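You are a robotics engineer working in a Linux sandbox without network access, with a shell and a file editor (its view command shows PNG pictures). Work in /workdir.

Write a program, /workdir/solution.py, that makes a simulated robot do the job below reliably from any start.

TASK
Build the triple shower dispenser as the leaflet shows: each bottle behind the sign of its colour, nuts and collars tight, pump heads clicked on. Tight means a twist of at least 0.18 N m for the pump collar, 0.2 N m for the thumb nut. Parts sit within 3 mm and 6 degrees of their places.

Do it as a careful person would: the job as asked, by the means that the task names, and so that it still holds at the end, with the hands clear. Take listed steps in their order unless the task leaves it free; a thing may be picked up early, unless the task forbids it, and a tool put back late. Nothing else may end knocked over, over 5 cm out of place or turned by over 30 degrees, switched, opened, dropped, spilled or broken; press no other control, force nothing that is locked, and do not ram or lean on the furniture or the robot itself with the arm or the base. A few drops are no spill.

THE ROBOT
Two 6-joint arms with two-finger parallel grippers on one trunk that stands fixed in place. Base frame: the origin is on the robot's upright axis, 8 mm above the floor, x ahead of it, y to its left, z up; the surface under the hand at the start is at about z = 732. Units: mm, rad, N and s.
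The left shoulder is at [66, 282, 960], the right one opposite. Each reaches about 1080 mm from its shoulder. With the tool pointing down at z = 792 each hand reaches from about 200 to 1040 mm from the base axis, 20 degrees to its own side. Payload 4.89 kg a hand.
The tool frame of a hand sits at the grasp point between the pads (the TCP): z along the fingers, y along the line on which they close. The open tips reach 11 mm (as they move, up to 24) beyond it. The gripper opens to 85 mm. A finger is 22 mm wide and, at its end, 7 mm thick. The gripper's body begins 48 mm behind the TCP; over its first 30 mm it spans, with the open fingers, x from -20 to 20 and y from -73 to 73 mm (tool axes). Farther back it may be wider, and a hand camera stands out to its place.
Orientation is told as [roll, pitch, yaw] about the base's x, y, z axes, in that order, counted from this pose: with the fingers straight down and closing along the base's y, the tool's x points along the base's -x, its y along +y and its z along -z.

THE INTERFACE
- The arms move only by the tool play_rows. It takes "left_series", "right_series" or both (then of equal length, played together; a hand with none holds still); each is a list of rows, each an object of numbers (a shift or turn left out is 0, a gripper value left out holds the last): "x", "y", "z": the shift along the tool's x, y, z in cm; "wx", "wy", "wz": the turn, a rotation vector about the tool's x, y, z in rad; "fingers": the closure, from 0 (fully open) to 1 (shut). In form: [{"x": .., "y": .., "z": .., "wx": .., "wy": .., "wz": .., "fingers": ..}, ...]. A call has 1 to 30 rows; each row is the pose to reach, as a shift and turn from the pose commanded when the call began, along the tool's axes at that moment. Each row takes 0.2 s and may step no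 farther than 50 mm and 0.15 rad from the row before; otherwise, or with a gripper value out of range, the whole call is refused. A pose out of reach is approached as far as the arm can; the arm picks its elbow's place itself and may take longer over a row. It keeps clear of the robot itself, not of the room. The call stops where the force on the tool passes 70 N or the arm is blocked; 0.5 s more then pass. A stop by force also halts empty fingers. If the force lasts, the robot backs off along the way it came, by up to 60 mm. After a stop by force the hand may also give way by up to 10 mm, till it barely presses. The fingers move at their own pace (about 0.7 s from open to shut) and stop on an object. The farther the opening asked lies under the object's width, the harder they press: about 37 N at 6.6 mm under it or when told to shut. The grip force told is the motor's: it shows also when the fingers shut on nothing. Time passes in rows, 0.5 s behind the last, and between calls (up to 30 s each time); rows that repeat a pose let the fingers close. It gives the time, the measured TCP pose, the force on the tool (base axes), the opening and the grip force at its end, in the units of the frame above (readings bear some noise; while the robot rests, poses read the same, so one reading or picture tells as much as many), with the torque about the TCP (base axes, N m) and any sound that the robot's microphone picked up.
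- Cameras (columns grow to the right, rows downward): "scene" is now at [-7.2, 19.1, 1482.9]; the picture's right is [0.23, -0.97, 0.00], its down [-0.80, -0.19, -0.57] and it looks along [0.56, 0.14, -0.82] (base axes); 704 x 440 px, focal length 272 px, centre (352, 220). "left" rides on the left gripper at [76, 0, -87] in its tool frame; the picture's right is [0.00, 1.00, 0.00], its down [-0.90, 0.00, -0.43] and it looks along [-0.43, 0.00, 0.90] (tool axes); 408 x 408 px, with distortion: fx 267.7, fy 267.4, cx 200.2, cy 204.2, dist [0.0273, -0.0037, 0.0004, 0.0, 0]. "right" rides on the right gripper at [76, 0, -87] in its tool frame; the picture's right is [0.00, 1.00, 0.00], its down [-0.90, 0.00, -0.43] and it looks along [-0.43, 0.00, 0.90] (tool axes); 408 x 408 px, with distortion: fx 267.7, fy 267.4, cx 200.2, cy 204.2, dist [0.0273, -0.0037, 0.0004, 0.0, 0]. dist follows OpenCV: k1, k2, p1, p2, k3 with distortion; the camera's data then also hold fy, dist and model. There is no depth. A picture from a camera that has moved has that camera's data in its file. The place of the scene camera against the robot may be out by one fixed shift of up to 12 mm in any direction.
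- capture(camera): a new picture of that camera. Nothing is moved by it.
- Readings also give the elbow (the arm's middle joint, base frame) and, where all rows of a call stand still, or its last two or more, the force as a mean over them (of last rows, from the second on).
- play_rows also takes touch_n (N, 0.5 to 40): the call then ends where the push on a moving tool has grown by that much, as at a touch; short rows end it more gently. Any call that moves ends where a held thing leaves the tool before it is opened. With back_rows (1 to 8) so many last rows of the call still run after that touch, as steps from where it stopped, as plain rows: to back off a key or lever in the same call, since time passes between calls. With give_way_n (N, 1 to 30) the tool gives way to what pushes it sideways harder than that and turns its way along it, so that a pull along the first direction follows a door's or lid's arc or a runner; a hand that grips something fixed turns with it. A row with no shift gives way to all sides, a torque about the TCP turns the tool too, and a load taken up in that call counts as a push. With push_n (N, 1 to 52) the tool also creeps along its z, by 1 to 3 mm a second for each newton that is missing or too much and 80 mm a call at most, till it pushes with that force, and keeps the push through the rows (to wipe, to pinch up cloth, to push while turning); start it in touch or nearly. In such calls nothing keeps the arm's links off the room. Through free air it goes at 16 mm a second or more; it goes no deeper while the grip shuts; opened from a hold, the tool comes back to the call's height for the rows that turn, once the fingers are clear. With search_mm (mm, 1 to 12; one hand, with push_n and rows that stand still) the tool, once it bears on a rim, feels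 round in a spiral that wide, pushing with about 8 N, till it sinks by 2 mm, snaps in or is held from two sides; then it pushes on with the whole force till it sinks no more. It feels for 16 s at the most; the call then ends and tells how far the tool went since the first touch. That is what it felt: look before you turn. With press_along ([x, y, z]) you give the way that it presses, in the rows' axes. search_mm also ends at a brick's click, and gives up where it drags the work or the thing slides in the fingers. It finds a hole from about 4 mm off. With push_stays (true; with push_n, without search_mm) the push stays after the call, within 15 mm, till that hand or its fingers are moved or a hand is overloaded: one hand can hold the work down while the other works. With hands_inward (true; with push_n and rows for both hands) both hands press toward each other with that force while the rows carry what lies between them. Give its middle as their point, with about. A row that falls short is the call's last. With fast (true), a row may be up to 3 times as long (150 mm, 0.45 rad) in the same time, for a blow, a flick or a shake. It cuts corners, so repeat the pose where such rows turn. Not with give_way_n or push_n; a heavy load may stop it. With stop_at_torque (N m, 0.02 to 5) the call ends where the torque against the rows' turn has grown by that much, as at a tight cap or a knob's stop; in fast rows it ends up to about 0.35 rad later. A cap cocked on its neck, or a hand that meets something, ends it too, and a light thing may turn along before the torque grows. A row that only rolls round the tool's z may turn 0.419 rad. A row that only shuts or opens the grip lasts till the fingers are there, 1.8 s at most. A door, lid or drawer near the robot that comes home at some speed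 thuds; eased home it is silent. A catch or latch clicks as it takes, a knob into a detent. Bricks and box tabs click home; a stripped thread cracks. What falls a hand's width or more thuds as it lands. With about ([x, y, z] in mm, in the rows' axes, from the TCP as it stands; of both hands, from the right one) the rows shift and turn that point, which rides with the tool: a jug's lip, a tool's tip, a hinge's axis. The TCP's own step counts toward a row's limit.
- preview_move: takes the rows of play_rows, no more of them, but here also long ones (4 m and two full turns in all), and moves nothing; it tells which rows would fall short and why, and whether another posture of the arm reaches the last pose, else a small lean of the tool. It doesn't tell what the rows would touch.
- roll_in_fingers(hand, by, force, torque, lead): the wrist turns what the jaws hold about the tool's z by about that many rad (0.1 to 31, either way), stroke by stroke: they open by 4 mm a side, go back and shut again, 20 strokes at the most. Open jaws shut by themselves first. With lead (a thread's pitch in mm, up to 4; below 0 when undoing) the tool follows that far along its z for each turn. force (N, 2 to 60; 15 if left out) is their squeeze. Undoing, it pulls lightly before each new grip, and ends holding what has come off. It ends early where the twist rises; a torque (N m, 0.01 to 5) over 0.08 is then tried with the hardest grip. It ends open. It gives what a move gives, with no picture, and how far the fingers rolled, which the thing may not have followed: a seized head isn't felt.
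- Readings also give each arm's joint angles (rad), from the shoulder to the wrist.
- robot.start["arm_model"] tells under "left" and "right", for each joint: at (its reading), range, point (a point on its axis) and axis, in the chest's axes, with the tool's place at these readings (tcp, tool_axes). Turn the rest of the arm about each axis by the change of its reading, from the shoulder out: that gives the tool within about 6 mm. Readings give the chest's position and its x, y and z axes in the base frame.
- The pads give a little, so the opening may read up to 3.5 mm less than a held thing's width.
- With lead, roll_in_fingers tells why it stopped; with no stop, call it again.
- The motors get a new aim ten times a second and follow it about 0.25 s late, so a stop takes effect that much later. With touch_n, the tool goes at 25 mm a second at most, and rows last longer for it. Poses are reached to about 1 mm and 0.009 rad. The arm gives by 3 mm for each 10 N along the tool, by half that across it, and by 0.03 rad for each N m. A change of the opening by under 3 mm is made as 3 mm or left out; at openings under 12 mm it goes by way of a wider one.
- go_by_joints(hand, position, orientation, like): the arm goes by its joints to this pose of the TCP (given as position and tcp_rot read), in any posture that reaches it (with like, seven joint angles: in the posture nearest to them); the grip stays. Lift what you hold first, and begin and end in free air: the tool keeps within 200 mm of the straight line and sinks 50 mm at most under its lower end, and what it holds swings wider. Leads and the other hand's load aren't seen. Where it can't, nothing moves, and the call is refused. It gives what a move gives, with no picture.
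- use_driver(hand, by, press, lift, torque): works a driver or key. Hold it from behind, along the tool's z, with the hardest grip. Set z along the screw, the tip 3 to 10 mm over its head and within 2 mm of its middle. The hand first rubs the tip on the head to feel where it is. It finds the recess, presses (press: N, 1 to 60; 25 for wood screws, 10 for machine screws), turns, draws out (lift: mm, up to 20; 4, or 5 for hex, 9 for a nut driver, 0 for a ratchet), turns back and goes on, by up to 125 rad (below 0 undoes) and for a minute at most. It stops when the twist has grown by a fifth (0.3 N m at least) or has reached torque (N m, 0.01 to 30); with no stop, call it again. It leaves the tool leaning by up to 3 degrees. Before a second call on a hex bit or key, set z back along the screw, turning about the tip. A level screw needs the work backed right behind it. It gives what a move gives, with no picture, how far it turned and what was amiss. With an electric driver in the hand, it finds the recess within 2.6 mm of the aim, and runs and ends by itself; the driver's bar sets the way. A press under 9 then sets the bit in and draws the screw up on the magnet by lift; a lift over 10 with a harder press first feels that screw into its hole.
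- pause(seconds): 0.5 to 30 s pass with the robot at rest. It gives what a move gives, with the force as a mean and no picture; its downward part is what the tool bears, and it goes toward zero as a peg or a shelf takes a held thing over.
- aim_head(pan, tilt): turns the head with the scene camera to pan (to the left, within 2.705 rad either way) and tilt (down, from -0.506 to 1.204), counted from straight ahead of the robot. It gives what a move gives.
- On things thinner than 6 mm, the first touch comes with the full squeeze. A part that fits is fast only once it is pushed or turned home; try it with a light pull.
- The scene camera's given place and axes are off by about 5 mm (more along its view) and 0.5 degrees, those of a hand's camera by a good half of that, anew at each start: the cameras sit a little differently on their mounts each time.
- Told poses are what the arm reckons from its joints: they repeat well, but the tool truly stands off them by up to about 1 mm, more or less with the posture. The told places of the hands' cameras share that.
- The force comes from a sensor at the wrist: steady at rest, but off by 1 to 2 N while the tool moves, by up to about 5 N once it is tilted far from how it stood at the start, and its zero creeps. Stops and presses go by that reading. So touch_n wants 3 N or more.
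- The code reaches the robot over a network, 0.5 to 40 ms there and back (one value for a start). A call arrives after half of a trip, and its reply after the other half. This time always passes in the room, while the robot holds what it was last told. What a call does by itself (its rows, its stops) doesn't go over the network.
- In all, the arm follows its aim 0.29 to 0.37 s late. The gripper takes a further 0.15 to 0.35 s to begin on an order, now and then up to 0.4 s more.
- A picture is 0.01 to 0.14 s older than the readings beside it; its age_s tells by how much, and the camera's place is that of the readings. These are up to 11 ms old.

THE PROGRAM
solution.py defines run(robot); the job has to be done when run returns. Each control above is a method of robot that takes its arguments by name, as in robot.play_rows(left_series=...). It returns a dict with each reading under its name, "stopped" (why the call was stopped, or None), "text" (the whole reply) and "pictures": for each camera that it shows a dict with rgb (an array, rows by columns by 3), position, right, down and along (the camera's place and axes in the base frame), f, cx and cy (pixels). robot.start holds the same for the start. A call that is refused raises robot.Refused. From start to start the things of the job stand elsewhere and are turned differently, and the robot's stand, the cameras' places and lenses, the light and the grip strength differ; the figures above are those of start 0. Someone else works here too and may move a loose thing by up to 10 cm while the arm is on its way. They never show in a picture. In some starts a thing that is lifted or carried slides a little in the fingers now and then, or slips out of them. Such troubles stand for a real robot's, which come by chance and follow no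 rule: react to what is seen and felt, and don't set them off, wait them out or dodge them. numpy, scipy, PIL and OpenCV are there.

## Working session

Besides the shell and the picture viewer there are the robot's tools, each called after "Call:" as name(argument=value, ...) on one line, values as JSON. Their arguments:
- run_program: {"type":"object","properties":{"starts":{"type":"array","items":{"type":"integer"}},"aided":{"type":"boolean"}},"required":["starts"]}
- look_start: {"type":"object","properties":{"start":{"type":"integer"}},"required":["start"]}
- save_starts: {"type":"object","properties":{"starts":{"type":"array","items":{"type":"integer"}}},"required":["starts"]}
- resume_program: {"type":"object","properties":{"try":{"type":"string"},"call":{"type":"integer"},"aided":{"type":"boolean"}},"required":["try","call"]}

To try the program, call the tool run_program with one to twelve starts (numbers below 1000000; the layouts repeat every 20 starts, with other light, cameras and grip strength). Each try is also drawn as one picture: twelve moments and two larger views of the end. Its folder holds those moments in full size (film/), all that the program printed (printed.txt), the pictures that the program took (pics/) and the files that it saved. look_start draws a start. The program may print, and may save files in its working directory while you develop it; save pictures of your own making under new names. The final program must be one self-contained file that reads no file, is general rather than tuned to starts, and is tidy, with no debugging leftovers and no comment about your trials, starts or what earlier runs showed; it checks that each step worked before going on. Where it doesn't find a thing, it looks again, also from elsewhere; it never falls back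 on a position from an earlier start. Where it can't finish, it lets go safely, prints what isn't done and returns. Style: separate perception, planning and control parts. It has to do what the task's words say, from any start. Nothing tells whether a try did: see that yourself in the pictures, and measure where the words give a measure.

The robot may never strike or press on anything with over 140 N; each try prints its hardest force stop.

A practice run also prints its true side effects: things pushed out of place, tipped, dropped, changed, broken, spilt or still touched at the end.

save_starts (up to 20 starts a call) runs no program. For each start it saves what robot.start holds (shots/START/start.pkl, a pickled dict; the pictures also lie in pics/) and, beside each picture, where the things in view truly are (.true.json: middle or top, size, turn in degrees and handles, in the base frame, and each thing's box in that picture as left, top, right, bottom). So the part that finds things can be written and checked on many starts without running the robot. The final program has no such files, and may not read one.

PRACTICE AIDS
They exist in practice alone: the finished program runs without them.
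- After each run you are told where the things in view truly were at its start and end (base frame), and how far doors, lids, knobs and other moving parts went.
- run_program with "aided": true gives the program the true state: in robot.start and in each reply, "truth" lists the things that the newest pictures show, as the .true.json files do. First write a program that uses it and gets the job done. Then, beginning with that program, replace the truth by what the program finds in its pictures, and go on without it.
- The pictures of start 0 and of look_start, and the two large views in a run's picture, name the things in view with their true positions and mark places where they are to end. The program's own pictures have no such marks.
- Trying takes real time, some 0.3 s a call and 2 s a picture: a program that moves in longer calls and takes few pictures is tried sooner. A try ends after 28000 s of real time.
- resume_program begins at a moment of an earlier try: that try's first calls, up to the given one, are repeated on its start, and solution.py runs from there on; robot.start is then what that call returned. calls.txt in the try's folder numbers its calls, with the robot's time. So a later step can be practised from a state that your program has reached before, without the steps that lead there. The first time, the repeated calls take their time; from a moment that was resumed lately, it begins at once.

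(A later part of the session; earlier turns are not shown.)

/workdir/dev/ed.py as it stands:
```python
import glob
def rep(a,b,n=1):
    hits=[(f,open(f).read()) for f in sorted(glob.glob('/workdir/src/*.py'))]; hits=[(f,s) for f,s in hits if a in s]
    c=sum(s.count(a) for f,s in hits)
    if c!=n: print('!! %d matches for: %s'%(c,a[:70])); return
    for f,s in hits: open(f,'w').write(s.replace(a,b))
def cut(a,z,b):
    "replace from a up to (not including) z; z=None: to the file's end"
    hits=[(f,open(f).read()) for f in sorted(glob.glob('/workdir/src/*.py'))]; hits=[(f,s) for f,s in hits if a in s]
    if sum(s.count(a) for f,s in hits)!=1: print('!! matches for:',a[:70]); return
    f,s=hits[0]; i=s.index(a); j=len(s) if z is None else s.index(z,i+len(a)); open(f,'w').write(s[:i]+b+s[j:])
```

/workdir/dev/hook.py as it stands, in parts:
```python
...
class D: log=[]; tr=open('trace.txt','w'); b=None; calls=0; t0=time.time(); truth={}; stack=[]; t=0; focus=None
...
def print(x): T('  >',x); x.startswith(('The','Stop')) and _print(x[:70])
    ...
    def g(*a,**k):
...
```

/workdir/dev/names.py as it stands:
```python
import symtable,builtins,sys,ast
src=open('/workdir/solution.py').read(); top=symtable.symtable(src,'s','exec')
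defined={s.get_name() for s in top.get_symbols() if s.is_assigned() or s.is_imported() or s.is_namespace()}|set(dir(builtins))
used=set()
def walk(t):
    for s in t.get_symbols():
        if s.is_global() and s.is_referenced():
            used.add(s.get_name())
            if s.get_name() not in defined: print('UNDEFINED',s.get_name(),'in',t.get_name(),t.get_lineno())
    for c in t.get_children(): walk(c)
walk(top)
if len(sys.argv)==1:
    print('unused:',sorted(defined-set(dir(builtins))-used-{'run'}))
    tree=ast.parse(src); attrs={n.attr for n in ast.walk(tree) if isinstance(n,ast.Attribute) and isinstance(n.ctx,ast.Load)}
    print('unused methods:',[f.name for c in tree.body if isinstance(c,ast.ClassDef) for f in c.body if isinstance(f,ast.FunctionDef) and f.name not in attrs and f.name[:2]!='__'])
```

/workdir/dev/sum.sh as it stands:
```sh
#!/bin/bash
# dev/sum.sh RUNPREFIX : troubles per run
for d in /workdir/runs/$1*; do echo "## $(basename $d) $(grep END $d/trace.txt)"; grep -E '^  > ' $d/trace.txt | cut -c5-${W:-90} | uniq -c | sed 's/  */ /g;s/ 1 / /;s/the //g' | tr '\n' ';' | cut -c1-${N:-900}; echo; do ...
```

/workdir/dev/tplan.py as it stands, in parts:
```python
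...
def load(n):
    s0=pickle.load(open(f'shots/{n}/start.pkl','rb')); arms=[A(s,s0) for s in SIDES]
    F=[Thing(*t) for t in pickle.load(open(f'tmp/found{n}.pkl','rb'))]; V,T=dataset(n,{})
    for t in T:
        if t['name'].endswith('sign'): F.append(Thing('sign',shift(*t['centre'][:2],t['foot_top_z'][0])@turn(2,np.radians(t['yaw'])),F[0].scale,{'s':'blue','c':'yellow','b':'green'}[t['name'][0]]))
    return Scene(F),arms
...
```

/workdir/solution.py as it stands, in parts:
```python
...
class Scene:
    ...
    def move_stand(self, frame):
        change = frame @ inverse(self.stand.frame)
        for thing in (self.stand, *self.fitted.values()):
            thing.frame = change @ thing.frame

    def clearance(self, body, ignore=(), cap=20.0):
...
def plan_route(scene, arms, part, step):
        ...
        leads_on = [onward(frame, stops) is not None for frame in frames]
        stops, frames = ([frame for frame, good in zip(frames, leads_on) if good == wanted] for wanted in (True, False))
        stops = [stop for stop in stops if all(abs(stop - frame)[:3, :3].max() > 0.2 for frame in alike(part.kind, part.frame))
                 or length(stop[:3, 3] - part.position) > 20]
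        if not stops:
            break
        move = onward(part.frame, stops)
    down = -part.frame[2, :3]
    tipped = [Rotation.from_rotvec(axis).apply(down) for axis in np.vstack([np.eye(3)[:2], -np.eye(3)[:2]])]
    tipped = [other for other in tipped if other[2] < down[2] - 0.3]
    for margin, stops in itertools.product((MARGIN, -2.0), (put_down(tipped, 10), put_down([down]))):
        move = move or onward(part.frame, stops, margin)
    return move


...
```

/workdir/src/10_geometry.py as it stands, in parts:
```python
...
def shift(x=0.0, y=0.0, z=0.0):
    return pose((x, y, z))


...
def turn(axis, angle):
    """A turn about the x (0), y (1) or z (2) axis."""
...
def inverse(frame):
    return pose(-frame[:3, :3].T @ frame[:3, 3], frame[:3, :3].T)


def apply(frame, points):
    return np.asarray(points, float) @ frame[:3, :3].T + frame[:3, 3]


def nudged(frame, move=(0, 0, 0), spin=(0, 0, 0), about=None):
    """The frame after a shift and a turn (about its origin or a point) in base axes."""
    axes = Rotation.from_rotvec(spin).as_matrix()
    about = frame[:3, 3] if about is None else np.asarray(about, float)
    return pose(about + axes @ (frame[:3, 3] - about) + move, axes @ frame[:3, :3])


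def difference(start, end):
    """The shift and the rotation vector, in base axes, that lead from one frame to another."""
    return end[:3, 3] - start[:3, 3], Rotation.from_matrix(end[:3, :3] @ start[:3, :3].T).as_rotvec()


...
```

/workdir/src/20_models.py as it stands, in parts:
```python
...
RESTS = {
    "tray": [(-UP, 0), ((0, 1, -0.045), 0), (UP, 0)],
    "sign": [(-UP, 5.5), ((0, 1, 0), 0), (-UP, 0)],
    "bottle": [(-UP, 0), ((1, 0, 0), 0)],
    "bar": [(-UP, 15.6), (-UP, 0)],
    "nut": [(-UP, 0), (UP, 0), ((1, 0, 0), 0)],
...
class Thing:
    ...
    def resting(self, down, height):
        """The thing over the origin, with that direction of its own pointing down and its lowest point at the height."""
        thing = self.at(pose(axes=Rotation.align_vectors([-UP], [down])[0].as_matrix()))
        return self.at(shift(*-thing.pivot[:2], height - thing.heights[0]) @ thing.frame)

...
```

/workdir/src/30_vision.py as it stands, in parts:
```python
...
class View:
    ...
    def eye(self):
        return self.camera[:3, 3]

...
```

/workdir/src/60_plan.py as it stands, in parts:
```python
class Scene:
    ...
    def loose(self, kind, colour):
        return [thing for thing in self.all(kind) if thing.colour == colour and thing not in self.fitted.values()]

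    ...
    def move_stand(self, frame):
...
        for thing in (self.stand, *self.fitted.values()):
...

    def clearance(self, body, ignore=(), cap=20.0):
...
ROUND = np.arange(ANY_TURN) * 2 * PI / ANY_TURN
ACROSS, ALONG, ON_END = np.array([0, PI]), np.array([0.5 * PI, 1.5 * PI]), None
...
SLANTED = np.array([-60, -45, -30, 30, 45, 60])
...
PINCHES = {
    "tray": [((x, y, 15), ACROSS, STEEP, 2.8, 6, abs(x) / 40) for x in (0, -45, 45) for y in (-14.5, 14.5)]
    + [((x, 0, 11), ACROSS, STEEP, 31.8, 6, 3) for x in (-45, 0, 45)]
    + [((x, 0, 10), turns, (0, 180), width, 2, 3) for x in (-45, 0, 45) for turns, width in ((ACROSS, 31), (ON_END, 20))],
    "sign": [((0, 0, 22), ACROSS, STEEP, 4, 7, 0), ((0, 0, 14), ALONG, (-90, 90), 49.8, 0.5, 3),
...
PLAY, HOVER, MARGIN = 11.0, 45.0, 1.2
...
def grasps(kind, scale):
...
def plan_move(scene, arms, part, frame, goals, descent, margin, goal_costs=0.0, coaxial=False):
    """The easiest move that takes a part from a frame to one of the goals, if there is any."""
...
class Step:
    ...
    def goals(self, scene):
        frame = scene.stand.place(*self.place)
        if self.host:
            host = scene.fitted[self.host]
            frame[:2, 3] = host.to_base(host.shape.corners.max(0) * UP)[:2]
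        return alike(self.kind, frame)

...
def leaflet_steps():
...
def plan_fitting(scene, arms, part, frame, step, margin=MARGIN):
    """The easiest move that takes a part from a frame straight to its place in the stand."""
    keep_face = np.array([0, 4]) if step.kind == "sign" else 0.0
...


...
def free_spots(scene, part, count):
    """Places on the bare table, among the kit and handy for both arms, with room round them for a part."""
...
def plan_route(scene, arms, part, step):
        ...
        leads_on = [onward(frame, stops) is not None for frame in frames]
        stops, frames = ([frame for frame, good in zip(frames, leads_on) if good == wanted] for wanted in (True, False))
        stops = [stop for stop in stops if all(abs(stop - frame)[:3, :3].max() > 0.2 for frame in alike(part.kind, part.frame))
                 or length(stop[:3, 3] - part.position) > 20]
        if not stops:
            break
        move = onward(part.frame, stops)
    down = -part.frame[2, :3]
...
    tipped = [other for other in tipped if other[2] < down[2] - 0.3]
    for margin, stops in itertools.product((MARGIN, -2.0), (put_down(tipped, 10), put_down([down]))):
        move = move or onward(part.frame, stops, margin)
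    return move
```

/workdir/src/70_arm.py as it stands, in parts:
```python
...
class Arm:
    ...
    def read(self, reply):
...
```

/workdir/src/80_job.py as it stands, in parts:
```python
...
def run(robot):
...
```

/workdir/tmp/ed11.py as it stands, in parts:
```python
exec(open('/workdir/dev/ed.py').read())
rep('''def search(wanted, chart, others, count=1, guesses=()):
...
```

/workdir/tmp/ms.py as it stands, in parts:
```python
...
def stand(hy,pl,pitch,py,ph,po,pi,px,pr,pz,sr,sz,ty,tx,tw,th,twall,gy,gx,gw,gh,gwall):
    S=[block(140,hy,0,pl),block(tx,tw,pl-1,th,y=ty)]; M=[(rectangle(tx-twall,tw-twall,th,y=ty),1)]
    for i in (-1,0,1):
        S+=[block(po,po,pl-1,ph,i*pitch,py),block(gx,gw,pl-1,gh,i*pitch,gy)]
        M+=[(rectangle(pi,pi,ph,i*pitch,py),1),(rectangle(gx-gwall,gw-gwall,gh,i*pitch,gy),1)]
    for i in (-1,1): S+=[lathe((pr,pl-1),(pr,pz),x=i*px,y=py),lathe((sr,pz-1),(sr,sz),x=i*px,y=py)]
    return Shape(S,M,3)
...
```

```bash
cd /workdir && dev/sum.sh 027; cat tmp/a.txt tmp/b.txt | tr -d "'" | cut -c1-260
```

```text
## 027_start10 END t 553 real 565 calls 344
 yellow bottle: yellow bottle does not sit right;

## 027_start14 
 tray: forced drop; yellow sign: forced drop; green sign: forced drop; green sign: fingers did not close on green sign; green sign: stand is not where it was;

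## 027_start15 END t 994 real 879 calls 586
 tray: forced drop; blue sign: forced drop; yellow sign: forced drop; green sign: forced drop; green sign: stand is not where it was;

## 027_start5 END t 582 real 579 calls 350
 yellow bottle: stand is not where it was;

## 027_start6 END t 541 real 538 calls 334
 yellow bottle: stand is not where it was;

## 027_start9 END t 635 real 627 calls 381
 green sign: green sign lies otherwise than it seemed; blue bottle: blue bottle does not sit right; blue bottle: stand is not where it was;

1 18 head up180 h0 on []: w23 0>57 | w23 0>57 | w23 0>57 | w23 0>57 | w23 0>57 | t80
4 0 tray up180 h0 on []: w29 0>57 | w29 0>57 | w29 0>57 | w29 0>57 | w29 0>57 | t13
4 12 insert up89 h0 on [stand, rack]: t20
5 18 head up179 h9 on [board]: w25 1>57 | w25 0>57 | w25 0>57 | w25 0>57 | w25 0>57 | t93
6 11 insert up93 h0 on [stand, rack]: t42
9 1 sign up93 h5 on [stand, tray]: t17
{tray: {1: 6, 2: 2, 3: 1, 5: 1}, sign: {1: 9, 2: 14, 3: 4, 4: 1, 10: 1}, bottle: {1: 18, 2: 4}, bar: {1: 9, 2: 1}, nut: {1: 12, 2: 1, 3: 5}, insert: {1: 16, 2: 11, 10: 2}, collar: {1: 7, 2: 6, 3: 11}, head: {1: 4, 2: 9, 3: 6, 4: 4, 5: 2}}
10 18 head up59 h22 on [stand, tray, sign]: w18 16>16 | w18 6>6 | w18 39>60 | w18 60>39 | w18 36>45 | t86
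11 0 tray up179 h0 on []: w32 1>57 | w32 0>57 | w32 0>57 | w32 0>57 | w32 0>57 | t3
12 0 tray up163 h0 on [sign]: w33 17>58 | w21 3>3 | w21 3>3 | w21 3>3 | w21 3>3 | t4
14 0 tray up88 h0 on []: w20 2>2 | w20 2>2 | w20 2>2 | w20 2>2 | w20 2>2 | t10
14 14 collar up90 h0 on [stand]: t192
15 17 head up81 h0 on [board]: t21
15 18 head up40 h0 on [board]: t23
16 7 bar up54 h2 on [stand, bottle, bottle, trestle]: t1
{tray: {1: 3, 2: 4, 5: 3}, sign: {1: 8, 2: 14, 3: 6, 4: 1}, bottle: {1: 17, 2: 6}, bar: {1: 7, 2: 1, 10: 1}, nut: {1: 10, 2: 3, 3: 5}, insert: {1: 8, 2: 11}, collar: {1: 6, 2: 5, 3: 12, 10: 1}, head: {1: 8, 2: 6, 3: 7, 4: 1, 5: 1, 10: 2}}
```

```bash
cd /workdir && python3 - <<'E'
exec(open('/workdir/dev/ed.py').read())
rep('''        change = frame @ inverse(self.stand.frame)
        for thing in (self.stand, *self.fitted.values()):
            thing.frame = change @ thing.frame
''','''        (move, spin), about = difference(self.stand.frame, frame), self.stand.position
        for thing in (self.stand, *self.fitted.values()):
            thing.frame = nudged(thing.frame, move, spin, about)
''')
rep('''    tipped = [Rotation.from_rotvec(axis).apply(down) for axis in np.vstack([np.eye(3)[:2], -np.eye(3)[:2]])]
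''','''    tipped = [turn(np.argmax(part.shape.half[:2]), angle)[:3, :3] @ down for angle in (-1.0, 1.0)]
''')
E
cat > tmp/t.py <<'E'
import sys; sys.argv=['x']
exec(open('/workdir/dev/tplan.py').read())
for n,si in ((1,18),(5,18)):
    sc,arms=load(n)
    for i,st in enumerate(leaflet_steps()):
        p=sc.loose(st.kind,st.colour)[0]
        if i==si: break
        p.frame=st.goals(sc)[0]; sc.fitted[st]=p
    p.frame=pickle.load(open(f'/workdir/tmp/drop_{n}_{si}_0.pkl','rb')); spots=free_spots(sc,p,3); print(n,p.position,spots,sc.stand.position)
    downs=[d for d,h in RESTS['head'] if h==0]
    F={(a,b,c):shift(*s)@turn(2,y)@p.resting(d,sc.level).frame for a,s in enumerate(spots) for b,d in enumerate(downs) for c,y in enumerate(ROUND[::3])}
    stops=[]
    for lev in range(4):
        t0=time.time(); ok=[k for k,f in F.items() if (plan_move(sc,arms,p,f,stops,10,MARGIN) if stops else plan_fitting(sc,arms,p,f,st))]
        print(lev,np.bincount([k[1] for k in ok],minlength=4) if ok else 0,'t%.0f'%(time.time()-t0)); stops=[F.pop(k) for k in ok]
        if not ok: break
E
python3 tmp/t.py
```

```text
1 [419.6  -21.51 772.03] [array([450., -60.]), array([540., 270.]), array([600., -60.])] [486.83  96.33 748.8 ]
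0 [24  0  0  0] t6
1 0 t2
5 [ 424.52 -322.98  773.44] [array([510., 120.]), array([630.,  90.]), array([600., 210.])] [534.33 -72.43 739.26]
0 [24  0  0  0] t7
1 0 t3
```

```bash
cd /workdir && cat > tmp/t.py <<'E'
import sys; sys.argv=['x']
exec(open('/workdir/dev/tplan.py').read())
import collections
OLD=list(PINCHES['head']); BY=np.r_[ACROSS-0.55,ACROSS+0.55]
CAND={'u2':OLD[3],'u7':OLD[4],'u-9':OLD[5],'by':((0,0,19.5),BY,np.r_[SLANTED,SLANTED+180,-90,90],23.6,2.1,3),
 'by.7':((0,0,19.5),np.r_[ACROSS-0.75,ACROSS+0.75],np.r_[SLANTED,SLANTED+180,-90,90],23.6,3,3),
 'bk':((0,0,25),BY,SLANTED,23.6,4.9,3),'bk.7':((0,0,25),np.r_[ACROSS-0.7,ACROSS+0.7],SLANTED,23.6,6,3)}
for name,pin in CAND.items():
  PINCHES['head']=[pin]; grasps.cache_clear(); o=name+' sound %d/%d'%(sum(g.sound for g in grasps('head',1.0)),len(grasps('head',1.0)))
  for n,si in ((1,18),(5,18),(8,18)):
    sc,arms=load(n)
    for i,st in enumerate(leaflet_steps()):
        p=sc.loose(st.kind,st.colour)[0]
        if i==si: break
        p.frame=st.goals(sc)[0]; sc.fitted[st]=p
    spots=free_spots(sc,p,2); downs=[d for d,h in RESTS['head'] if h==0]
    F=[[shift(*s)@turn(2,y)@p.resting(d,sc.level).frame for s in spots for y in ROUND[::3]] for d in downs]
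    o+=' | fit %d %d tip %d %d'%(*[sum(plan_fitting(sc,arms,p,f,st) is not None for f in F[k]) for k in (2,3)],*[sum(plan_move(sc,arms,p,f,F[0],10,MARGIN) is not None for f in F[k]) for k in (2,3)])
  print(o,flush=True)
E
timeout 550 python3 tmp/t.py
```

```text
u2 sound 32/32 | fit 0 0 tip 0 0 | fit 0 0 tip 0 0 | fit 0 0 tip 0 0
u7 sound 40/48 | fit 0 0 tip 0 0 | fit 0 0 tip 0 0 | fit 0 0 tip 0 0
u-9 sound 32/48 | fit 0 0 tip 0 0 | fit 0 0 tip 0 0 | fit 0 11 tip 0 0
by sound 74/168 | fit 7 0 tip 13 14 | fit 12 9 tip 12 13 | fit 0 11 tip 12 13
by.7 sound 80/168 | fit 0 0 tip 0 0 | fit 0 0 tip 0 0 | fit 0 0 tip 0 0
bk sound 36/72 | fit 12 0 tip 12 14 | fit 12 9 tip 12 12 | fit 12 11 tip 12 13
bk.7 sound 48/96 | fit 0 0 tip 0 0 | fit 9 10 tip 9 10 | fit 0 0 tip 0 0
```

```bash
cd /workdir && ls && wc -l src/*.py && cat dev/build.sh
```

```text
dev
pics
runs
shots
solution.py
src
start0
tmp
  183 src/10_geometry.py
  181 src/20_models.py
  208 src/30_vision.py
  162 src/40_search.py
  169 src/45_find.py
   99 src/50_reach.py
  356 src/60_plan.py
  121 src/70_arm.py
  411 src/80_job.py
 1890 total
#!/bin/bash
# usage: dev/build.sh [extra dev files]  -> solution.py
cd /workdir; cat src/*.py "$@" > solution.py; python3 dev/names.py "$@"; rm -rf __pycache__
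```

```bash
cd /workdir && cat src/60_plan.py
```

```text
class Scene:
    """The table and all that is known to be on it."""

    def __init__(self, things):
        self.things, self.fitted, self.tried_grips = things, {}, []
        self.stand, self.leaflet = self.all("stand")[0], self.all("leaflet")[0]
        self.level = self.stand.position[2]
        self.area = ConvexHull([thing.position[:2] for thing in things]).equations

    def all(self, kind):
        return [thing for thing in self.things if thing.kind == kind]

    def loose(self, kind, colour):
        return [thing for thing in self.all(kind) if thing.colour == colour and thing not in self.fitted.values()]

    def besides(self, thing):
        return [other for other in self.things if other is not thing]

    def tries_near(self, thing):
        return sum(thing.distance_to(grip[None, :3, 3], 30.0) < 25 for grip in self.tried_grips)

    def move_stand(self, frame):
        (move, spin), about = difference(self.stand.frame, frame), self.stand.position
        for thing in (self.stand, *self.fitted.values()):
            thing.frame = nudged(thing.frame, move, spin, about)

    def clearance(self, body, ignore=(), cap=20.0):
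        gaps = [body.gap(thing, cap + 10) - 10 if thing.kind == "leaflet" else body.gap(thing, cap)
                for thing in self.things if thing not in ignore]
        return min(gaps + [cap, body.heights[0] - self.level + 1])

    def arm_clearance(self, reach, tool, opening, ignore=(), cap=20.0):
        """The clearance of a hand and its arm; below zero where the pose is out of reach."""
        if reach.room(tool) < 3:
            return -100.0
        limbs = reach.limbs(tool)
        lowest = limbs[:, 2].min() - self.level
        near = self.things if lowest < 280 else [self.leaflet]
        to_wall = self.leaflet.position[0] + 190 - limbs[:, 0].max()
        free = min(lowest, to_wall, *(thing.distance_to(limbs, cap + LIMB_RADIUS) for thing in near))
        return min(free - LIMB_RADIUS, self.clearance(hand(tool, opening), ignore, cap))

    def lift_height(self, part, frame):
        """How far a part has to rise from a frame to come clear of what it rests in."""
        below = [thing for thing in self.besides(part) if part.at(frame).gap(thing) < 1.5]
        heights = (h for h in range(10, 130, 10) if all(part.at(raised(frame, h)).gap(thing) > 3 for thing in below))
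        return max(next(heights, 130) + 10, 30)


def parking_pose(side):
    sign = 1 if side == "left" else -1
    return tool_pose((380, 700 * sign, 1140), 0.8 * sign)


def survey_poses(side, attempt):
    """High poses from which a hand sees its half of the table; they differ from one attempt to the next."""
    outer, inner = (500, 200) if side == "left" else (-400, -100)
    yaw = (0, 0.7, -0.7)[attempt % 3]
    return [camera_pose(np.array([x, y - 120 * yaw, 1220]), 0, yaw, 0.26)
            for x, y in ((380, outer), (680, outer), (680, inner), (380, inner))]


def calibration_poses(reach, stand):
    """Poses over the stand that differ in the wrist's roll."""
    out = unit((stand.position - reach.base) * (1, 1, 0))
    poses = [tool_pose(stand.position, bearing(out), np.cross(-UP, out) * lean) @ shift(z=-250) for lean in np.arange(0, 1, 0.05)]
    tool = next((tool for tool in poses if reach.room(tool) > 15), poses[-1])
    return [tool @ turn(2, reach.posture(tool)[1] - roll) for roll in np.linspace(-2.5, 2.5, 5)]


def plan_path(scene, reach, start, end, opening, load=None):
    """A free way between two tool poses. An empty hand goes high; a load is carried slowly and no higher than need be."""
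    def clearance(tool):
        free = scene.arm_clearance(reach, tool, opening, [load])
        return min(free, scene.clearance(load.at(tool @ inverse(start) @ load.frame), [load])) if load else free

    def over(tool, height, pull):
        toward = (reach.base + (480, -0.2 * reach.base[1], 0) - tool[:3, 3]) * (1, 1, 0)
        return nudged(tool, unit(toward) * min(pull, length(toward)) + UP * (height - tool[2, 3]))

    def climbing_late(level_leg):
        heights = [start[2, 3] + max(scene.level + 40 - load.heights[0], 0)]
        for tool in level_leg:
            heights.append(next((height for height in np.arange(heights[-1], tool[2, 3], 10)
                                 if clearance(over(tool, height, 0)) >= 20), tool[2, 3]))
        heights = np.array(heights[1:])
        return [over(tool, max(heights[i:] - 20 * np.arange(-1, len(heights) - i - 1).clip(0)), 0)
                for i, tool in enumerate(level_leg)]

    lowest = max(start[2, 3], end[2, 3])
    cruise = scene.level + (start[2, 3] - load.heights[0] + 40 if load else 25 + min(160, length(end[:2, 3] - start[:2, 3])))
    needed = [18, np.clip(clearance(start) - 1, -20, 8), np.clip(clearance(end) - 1, 0, 8)]
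    options = itertools.product((0, 50, 120, 300), lowest + np.arange(0, 360, 20))
    for pull, height in sorted(options, key=lambda option: option[0] + abs(option[1] - cruise)):
        corners = [start, over(start, height, pull), over(end, height, pull), end]
        if min(map(reach.room, corners[1:])) >= 3 and all(
                clearance(tool) >= least for i, least in zip((1, 0, 2), needed) for tool in reach.sweep(*corners[i:i + 2], 20.0)):
            if load and not pull:
                corners[1:3] = climbing_late(corners[1:2] + reach.sweep(*corners[1:3], 20.0))[:-1] + corners[2:3]
            return [tool for a, b in zip(corners, corners[1:]) if not np.allclose(a, b, atol=1e-3)
                    for tool in reach.sweep(a, b, 30.0 if load else 40.0)]
    return None


def plan_view(scene, reach, target, distance, yaw, tilt=0.4):
    """A free tool pose whose camera looks at the target, as near as may be to the wished direction."""
    options = itertools.product(np.arange(-8, 8) * PI / 8, (-0.3, 0, 0.25, 0.5, 0.75), (0, 40, 90, 160))
    for swing, lean, back in sorted(options, key=lambda o: abs(o[0]) + 2 * abs(o[1]) + o[2] / 70):
        tool = camera_pose(target, distance + back, yaw + swing, tilt + lean)
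        if reach.room(tool) > 20 and tool[2, 2] < -0.6 and scene.arm_clearance(reach, tool, FULL_OPENING, cap=30) >= 30:
            return tool
    return None


ROUND = np.arange(ANY_TURN) * 2 * PI / ANY_TURN
ACROSS, ALONG, ON_END = np.array([0, PI]), np.array([0.5 * PI, 1.5 * PI]), None
STEEP, ANY_TILT = np.arange(-45, 46, 15), np.arange(-105, 106, 15)
SLANTED = np.array([-60, -45, -30, 30, 45, 60])
BESIDE_SPOUT, UNDER_SPOUT = np.r_[ALONG - 0.45, ALONG + 0.45], np.r_[ACROSS - 0.2, ACROSS + 0.2]
# Where a part may be pinched: point, turns about its axis, tilts (degrees), width, reach of the tips beyond the point, cost.
PINCHES = {
    "tray": [((x, y, 15), ACROSS, STEEP, 2.8, 6, abs(x) / 40) for x in (0, -45, 45) for y in (-14.5, 14.5)]
    + [((x, 0, 11), ACROSS, STEEP, 31.8, 6, 3) for x in (-45, 0, 45)]
    + [((x, 0, 10), turns, (0, 180), width, 2, 3) for x in (-45, 0, 45) for turns, width in ((ACROSS, 31), (ON_END, 20))],
    "sign": [((0, 0, 22), ACROSS, STEEP, 4, 7, 0), ((0, 0, 14), ALONG, (-90, 90), 49.8, 0.5, 3),
             ((0, 0, 4), ALONG, (-45, 45), 49.8, -10.3, 3), ((0, 0, 9), ALONG, (-60, 60), 49.8, -5.8, 3),
             ((0, 0, 6), ACROSS, STEEP + 180, 4, 7, 4), ((19, 0, 14), (0,), STEEP + 90, 4, 7, 4),
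             ((-19, 0, 14), (0,), STEEP - 90, 4, 7, 4), ((0, 0, 14), ALONG, range(0, 360, 15), 49.8, 0.5, 5)]
    + [((x, 0, 14), ON_END, range(0, 360, 15), 28, 0.5, 4) for x in (0, -18, 18)],
    "bottle": [((0, 0, 106), ROUND, ANY_TILT, 24.6, 13, 0)] + [((0, 0, z), ROUND[::6], ANY_TILT, 49.4, 12, 2) for z in (70, 50)],
    "stand": [((x, ROW_Y, 92), ROUND, SLANTED, 14.5, 9, 0) for x in (-POST_X, POST_X)],
    "bar": [((x, 0, 2.5), ACROSS, STEEP, 43.4, 6, abs(x) / 15) for x in (0, -33, 33)]
    + [((x, y, 2.5), ON_END, (0, 180), 5, 6, 4) for x in (-33, 33) for y in (-14, 14)],
    "nut": [((0, 0, 10.5), ROUND, ANY_TILT, 26, 6.5, 0), ((0, 0, 13), ROUND, SLANTED, 26, 5, 1),
            ((0, 0, 3), ROUND, SLANTED + 180, 26, 5, 1)],
    "collar": [((0, 0, 10), ROUND, ANY_TILT, 31.8, 6.5, 0), ((0, 0, 16), ROUND, SLANTED, 31.8, 9, 1),
               ((0, 0, 1), ROUND, SLANTED + 180, 31.8, 9, 1)],
    "insert": [((0, 0, 111), ROUND, (-15, 0, 15), 15.3, 5.5, 0), ((0, 0, 129), ROUND, ANY_TILT, 7.9, 6, 2),
               ((0, 0, 101.7), ROUND, ANY_TILT, 24.1, 5.5, 4), ((0, 0, 87), ROUND, (-90, 90), 14, 5.5, 3)],
    "head": [((0, 0, 19.5), ALONG, ANY_TILT, 23.6, 9, 0), ((0, 0, 19.5), BESIDE_SPOUT, ANY_TILT, 23.6, 9, 1),
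             ((0, 0, 19.5), ALONG, (180,), 23.6, 2.5, 2), ((0, 0, 2), UNDER_SPOUT, (-75, 75), 18.4, 5.5, 3),
             ((0, 0, 7), UNDER_SPOUT, SLANTED + 180, 18.4, -0.5, 3), ((0, 0, -9), UNDER_SPOUT, SLANTED, 18.4, -0.5, 3)],
}
PLAY, HOVER, MARGIN = 11.0, 45.0, 1.2


class Grasp:
    """A pose of the tool in a part's frame."""

    def __init__(self, part, frame, width, cost):
        self.part, self.frame, self.width, self.cost = part, frame, width, cost
        self.opening = width + PLAY

    def sound(self):
        """Whether the shut hand meets the part with the faces of its pads alone."""
        return self.part.kind == "tray" or hand(self.frame, self.width + 2).gap(self.part) > 0


@functools.cache
def grasps(kind, scale):
    part, found = Thing(kind, np.eye(4), scale), []
    for point, turns, tilts, width, bite, cost in PINCHES[kind]:
        attitudes = [turn(0, angle) for angle in ALONG] if turns is ON_END else [turn(2, angle) for angle in turns]
        for attitude, tilt, shorter in itertools.product(attitudes, np.radians(tilts), (0, 1.2, 2.5, 5)[:2 + (bite > 2) + (bite > 5)]):
            frame = (pose(np.array(point) * scale) @ attitude @ turn(1, tilt) @ TOOL_DOWN
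                     @ shift(z=bite - shorter - tip_depth(width * scale)))
            found.append(Grasp(part, frame, width * scale, cost + 0.5 * shorter))
    return found


class Move(NamedTuple):
    """A way to take a part to a goal, with the straight lift at its start and the straight descent at its end."""
    arm: object
    grasp: Grasp
    goal: np.ndarray
    lift: float
    descent: float
    final: bool = True


def plan_move(scene, arms, part, frame, goals, descent, margin, goal_costs=0.0, coaxial=False):
    """The easiest move that takes a part from a frame to one of the goals, if there is any."""
    def free(arm, grasp, tool):
        return grasp.sound and all(scene.arm_clearance(arm.reach, tool @ shift(z=-back), grasp.opening, [part]) > margin
                                   for back in (0, 15, HOVER))

    def cost(arm, tools, widths, rise):
        tips = tools[..., 2, 3] + tools[..., 2, 2] * tip_depth(widths) - 11 * abs(tools[..., 2, 0]) - (
            widths / 2 + 7) * abs(tools[..., 2, 1])
        costs = [arm.reach.cost(poses) for poses in (tools, raised(tools, rise), tools @ shift(z=-HOVER))]
        tried = sum(ramp(length(tools[..., :3, 3] - grip[:3, 3]), 40, 10) * ramp((tools * grip)[..., :3, :3].sum((-1, -2)), 2.3, 3)
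                    for grip in scene.tried_grips)
        return np.where(tips > scene.level + 0.5, np.max(costs, axis=0) + tried, np.inf)

    lift, goals = scene.lift_height(part, frame), np.array(goals)
    options = [grasp for grasp in grasps(part.kind, part.scale) if not coaxial or grasp.frame[2, 2] < -0.999]
    tools, widths = frame @ np.array([grasp.frame for grasp in options]), np.array([grasp.width for grasp in options])
    starts = [(grasp.cost + first, arm, grasp) for arm in arms for grasp, first in zip(options, cost(arm, tools, widths, lift))]
    best, least = None, np.inf
    for first, arm, grasp in sorted(starts, key=lambda start: start[0]):
        if first >= least:
            break
        totals = first + goal_costs + cost(arm, goals @ grasp.frame, grasp.width, descent + 15)
        order = np.argsort(totals)[:(totals < least).sum()]
        if len(order) and free(arm, grasp, frame @ grasp.frame):
            index = next((index for index in order if free(arm, grasp, goals[index] @ grasp.frame)), None)
            if index is not None:
                best, least = Move(arm, grasp, goals[index], lift, descent), totals[index]
    return best


class Step:
    """A step of the leaflet: a part and its place in the stand.

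    The part comes straight down from the entry height and may be stopped at the landing height, both counted from
    its place. Where it has a host, it is centred on that earlier part.
    """

    def __init__(self, kind, place, entry, landing=0.0, colour=None, host=None):
        self.kind, self.place, self.entry, self.landing = kind, place, entry, landing
        self.colour, self.host = colour, host

    def __str__(self):
        side = ("left ", "middle ", "right ")[1 + int(np.sign(self.place[0]))]
        return (f"{self.colour} " if self.colour else "" if self.kind in ("tray", "bar") else side) + self.kind

    def goals(self, scene):
        frame = scene.stand.place(*self.place)
        if self.host:
            host = scene.fitted[self.host]
            frame[:2, 3] = host.to_base(host.shape.corners.max(0) * UP)[:2]
        return alike(self.kind, frame)

    def goal_near(self, scene, frame):
        return min(self.goals(scene), key=lambda goal: length(difference(goal, frame)[1]))

    def likely_frames(self, scene):
        """Where a part that was let go over its place may have stayed."""
        return [raised(self.goals(scene)[0], height) for height in {0, 0.8 * self.landing}]

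    def holds(self, scene, part, rise=0.0):
        """Whether the part is at its place, or by no more than the rise above it."""
        move, spin = difference(self.goal_near(scene, part.frame), part.frame)
        spin = spin[:2] if SYMMETRY[part.kind] == ANY_TURN else spin
        return length(move - UP * np.clip(move[2], 0, rise)) < 3 and length(spin) < np.radians(6)


def leaflet_steps():
    columns = list(zip((-PITCH, 0, PITCH), COLOUR_ORDER))
    tray = Step("tray", (0, TRAY_Y, PLATE), 9)
    signs = [Step("sign", (x, SIGN_Y, PLATE), 9, colour=colour) for x, colour in columns]
    bottles = [Step("bottle", (x, ROW_Y, PLATE), 24, colour=colour) for x, colour in columns]
    bar = Step("bar", (0, ROW_Y, POST_SHOULDER), 25)
    nuts = [Step("nut", (x, ROW_Y, POST_SHOULDER + BAR_TOP), 16, 9.8) for x in (-POST_X, POST_X)]
    inserts = [Step("insert", (*step.place[:2], PLATE + BOTTLE_TOP - FLANGE), 101, host=step) for step in bottles]
    collars = [Step("collar", (*step.place[:2], 116.2), 45, 8.3, host=step) for step in bottles]
    heads = [Step("head", (*step.place[:2], 149.8), 13, 8.3, host=step) for step in collars]
    return [tray, *signs, *bottles, bar, *nuts, *inserts, *collars, *heads]


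# The torque (N m) to which a part is tightened, and its thread's lead.
THREADS = {"nut": (0.3, 1.2), "collar": (0.27, 3.0)}


def plan_fitting(scene, arms, part, frame, step, margin=MARGIN):
    """The easiest move that takes a part from a frame straight to its place in the stand."""
    keep_face = np.array([0, 4]) if step.kind == "sign" else 0.0
    return plan_move(scene, arms, part, frame, step.goals(scene), step.entry * part.scale, margin, keep_face, step.kind in THREADS)


def plan_press(scene, arm, head):
    """The easiest tool pose that has the lowest edge of the shut finger tips on the middle of a head's top."""
    top = head.to_base(head.shape.corners.max(0) * UP)
    lean = np.cross(-UP, unit((top - arm.reach.base) * (1, 1, 0)))
    tools = [tool_pose(top, yaw, lean * tilt) for yaw in (lean_and_yaw(arm.aim)[1], *ROUND) for tilt in np.arange(0, 0.6, 0.1)]
    tools = [tool @ shift(*(9, 5) * np.clip(15 * tool[2, :2], -1, 1), -tip_depth(0)) for tool in tools]
    return min(tools, key=lambda tool: arm.reach.cost(raised(tool, HOVER)) + 0.15 * length(difference(arm.aim, tool)[1])
               + 10 * (scene.leaflet.gap(hand(tool, FULL_OPENING)) < 15))


def plan_pull(scene, arms):
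    """Where a post stands too far off for a nut to be screwed on: the least slide of the stand that brings it in reach."""
    def room(frame):
        tools = [tool_pose(stand.at(frame).to_base((x, ROW_Y, POST_TOP)) + (HOVER + 12) * UP) for x in (-POST_X, POST_X)]
        return min(max(arm.reach.room(tool) for arm in arms) for tool in tools)

    stand = scene.stand
    if room(stand.frame) > 12:
        return None
    slides = itertools.product(range(0, 41, 5), ROUND[::2], np.radians(np.arange(-20, 21, 4)))
    frames = [nudged(stand.frame, (way * np.cos(heading), way * np.sin(heading), 0), angle * UP)
              for way, heading, angle in sorted(slides, key=lambda slide: slide[0] + 100 * abs(slide[2]))]
    for wanted in (28, 18, 10):
        for frame in frames:
            if room(frame) > wanted and all(stand.at(frame).gap(thing) > min(stand.gap(thing) - 1, 8) for thing in scene.besides(stand)):
                move = plan_move(scene, arms, stand, stand.frame, [frame], 0, MARGIN)
                if move:
                    return move
    return None


def free_spots(scene, part, count):
    """Places on the bare table, among the kit and handy for both arms, with room round them for a part."""
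    def room(spot):
        column = np.array([(*spot, scene.level + height) for height in (4, 60, 110)])
        return min(thing.distance_to(column, wanted) for thing in scene.besides(part))

    wanted = part.shape.radius * part.scale + 55
    spots = np.array(list(itertools.product(range(330, 900, 30), range(-420, 450, 30))), float)
    spots = spots[(spots @ scene.area[:, :2].T + scene.area[:, 2]).max(1) < 0]
    spots = spots[np.argsort([length(spot - (520, 0)) - 12 * room(spot) for spot in spots])]
    chosen = []
    while len(spots) and len(chosen) < count:
        chosen.append(spots[0])
        spots = spots[length(spots - spots[0]) > 120]
    return chosen


def plan_route(scene, arms, part, step):
    """The first of the fewest moves that take a part to its place; between them it is put on the table and taken anew.

    Where no such moves lead on, it is let go on a free spot, tipped toward upright if may be, to come to rest by itself.
    """
    def onward(frame, stops, margin=MARGIN):
        if not stops:
            return plan_fitting(scene, arms, part, frame, step, margin)
        move = plan_move(scene, arms, part, frame, [goal for stop in stops for goal in alike(part.kind, stop)], 10, margin)
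        return move and move._replace(final=False)

    def put_down(downs, height=0.0):
        frames = [shift(*spot) @ turn(2, yaw) @ part.resting(down, scene.level + height).frame
                  for spot in spots for down in downs for yaw in ROUND[::3]]
        return [frame for frame in frames if all(part.at(frame).gap(thing) > 8 for thing in scene.besides(part))]

    move, stops = onward(part.frame, []), []
    if move:
        return move
    spots = free_spots(scene, part, 3)
    frames = put_down([down for down, height in RESTS[part.kind] if height == 0])
    while not move:
        leads_on = [onward(frame, stops) is not None for frame in frames]
        stops, frames = ([frame for frame, good in zip(frames, leads_on) if good == wanted] for wanted in (True, False))
        stops = [stop for stop in stops if all(abs(stop - frame)[:3, :3].max() > 0.2 for frame in alike(part.kind, part.frame))
                 or length(stop[:3, 3] - part.position) > 20]
        if not stops:
            break
        move = onward(part.frame, stops)
    down = -part.frame[2, :3]
    tipped = [turn(np.argmax(part.shape.half[:2]), angle)[:3, :3] @ down for angle in (-1.0, 1.0)]
    tipped = [other for other in tipped if other[2] < down[2] - 0.3]
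    for margin, stops in itertools.product((MARGIN, -2.0), (put_down(tipped, 10), put_down([down]))):
        move = move or onward(part.frame, stops, margin)
    return move
```

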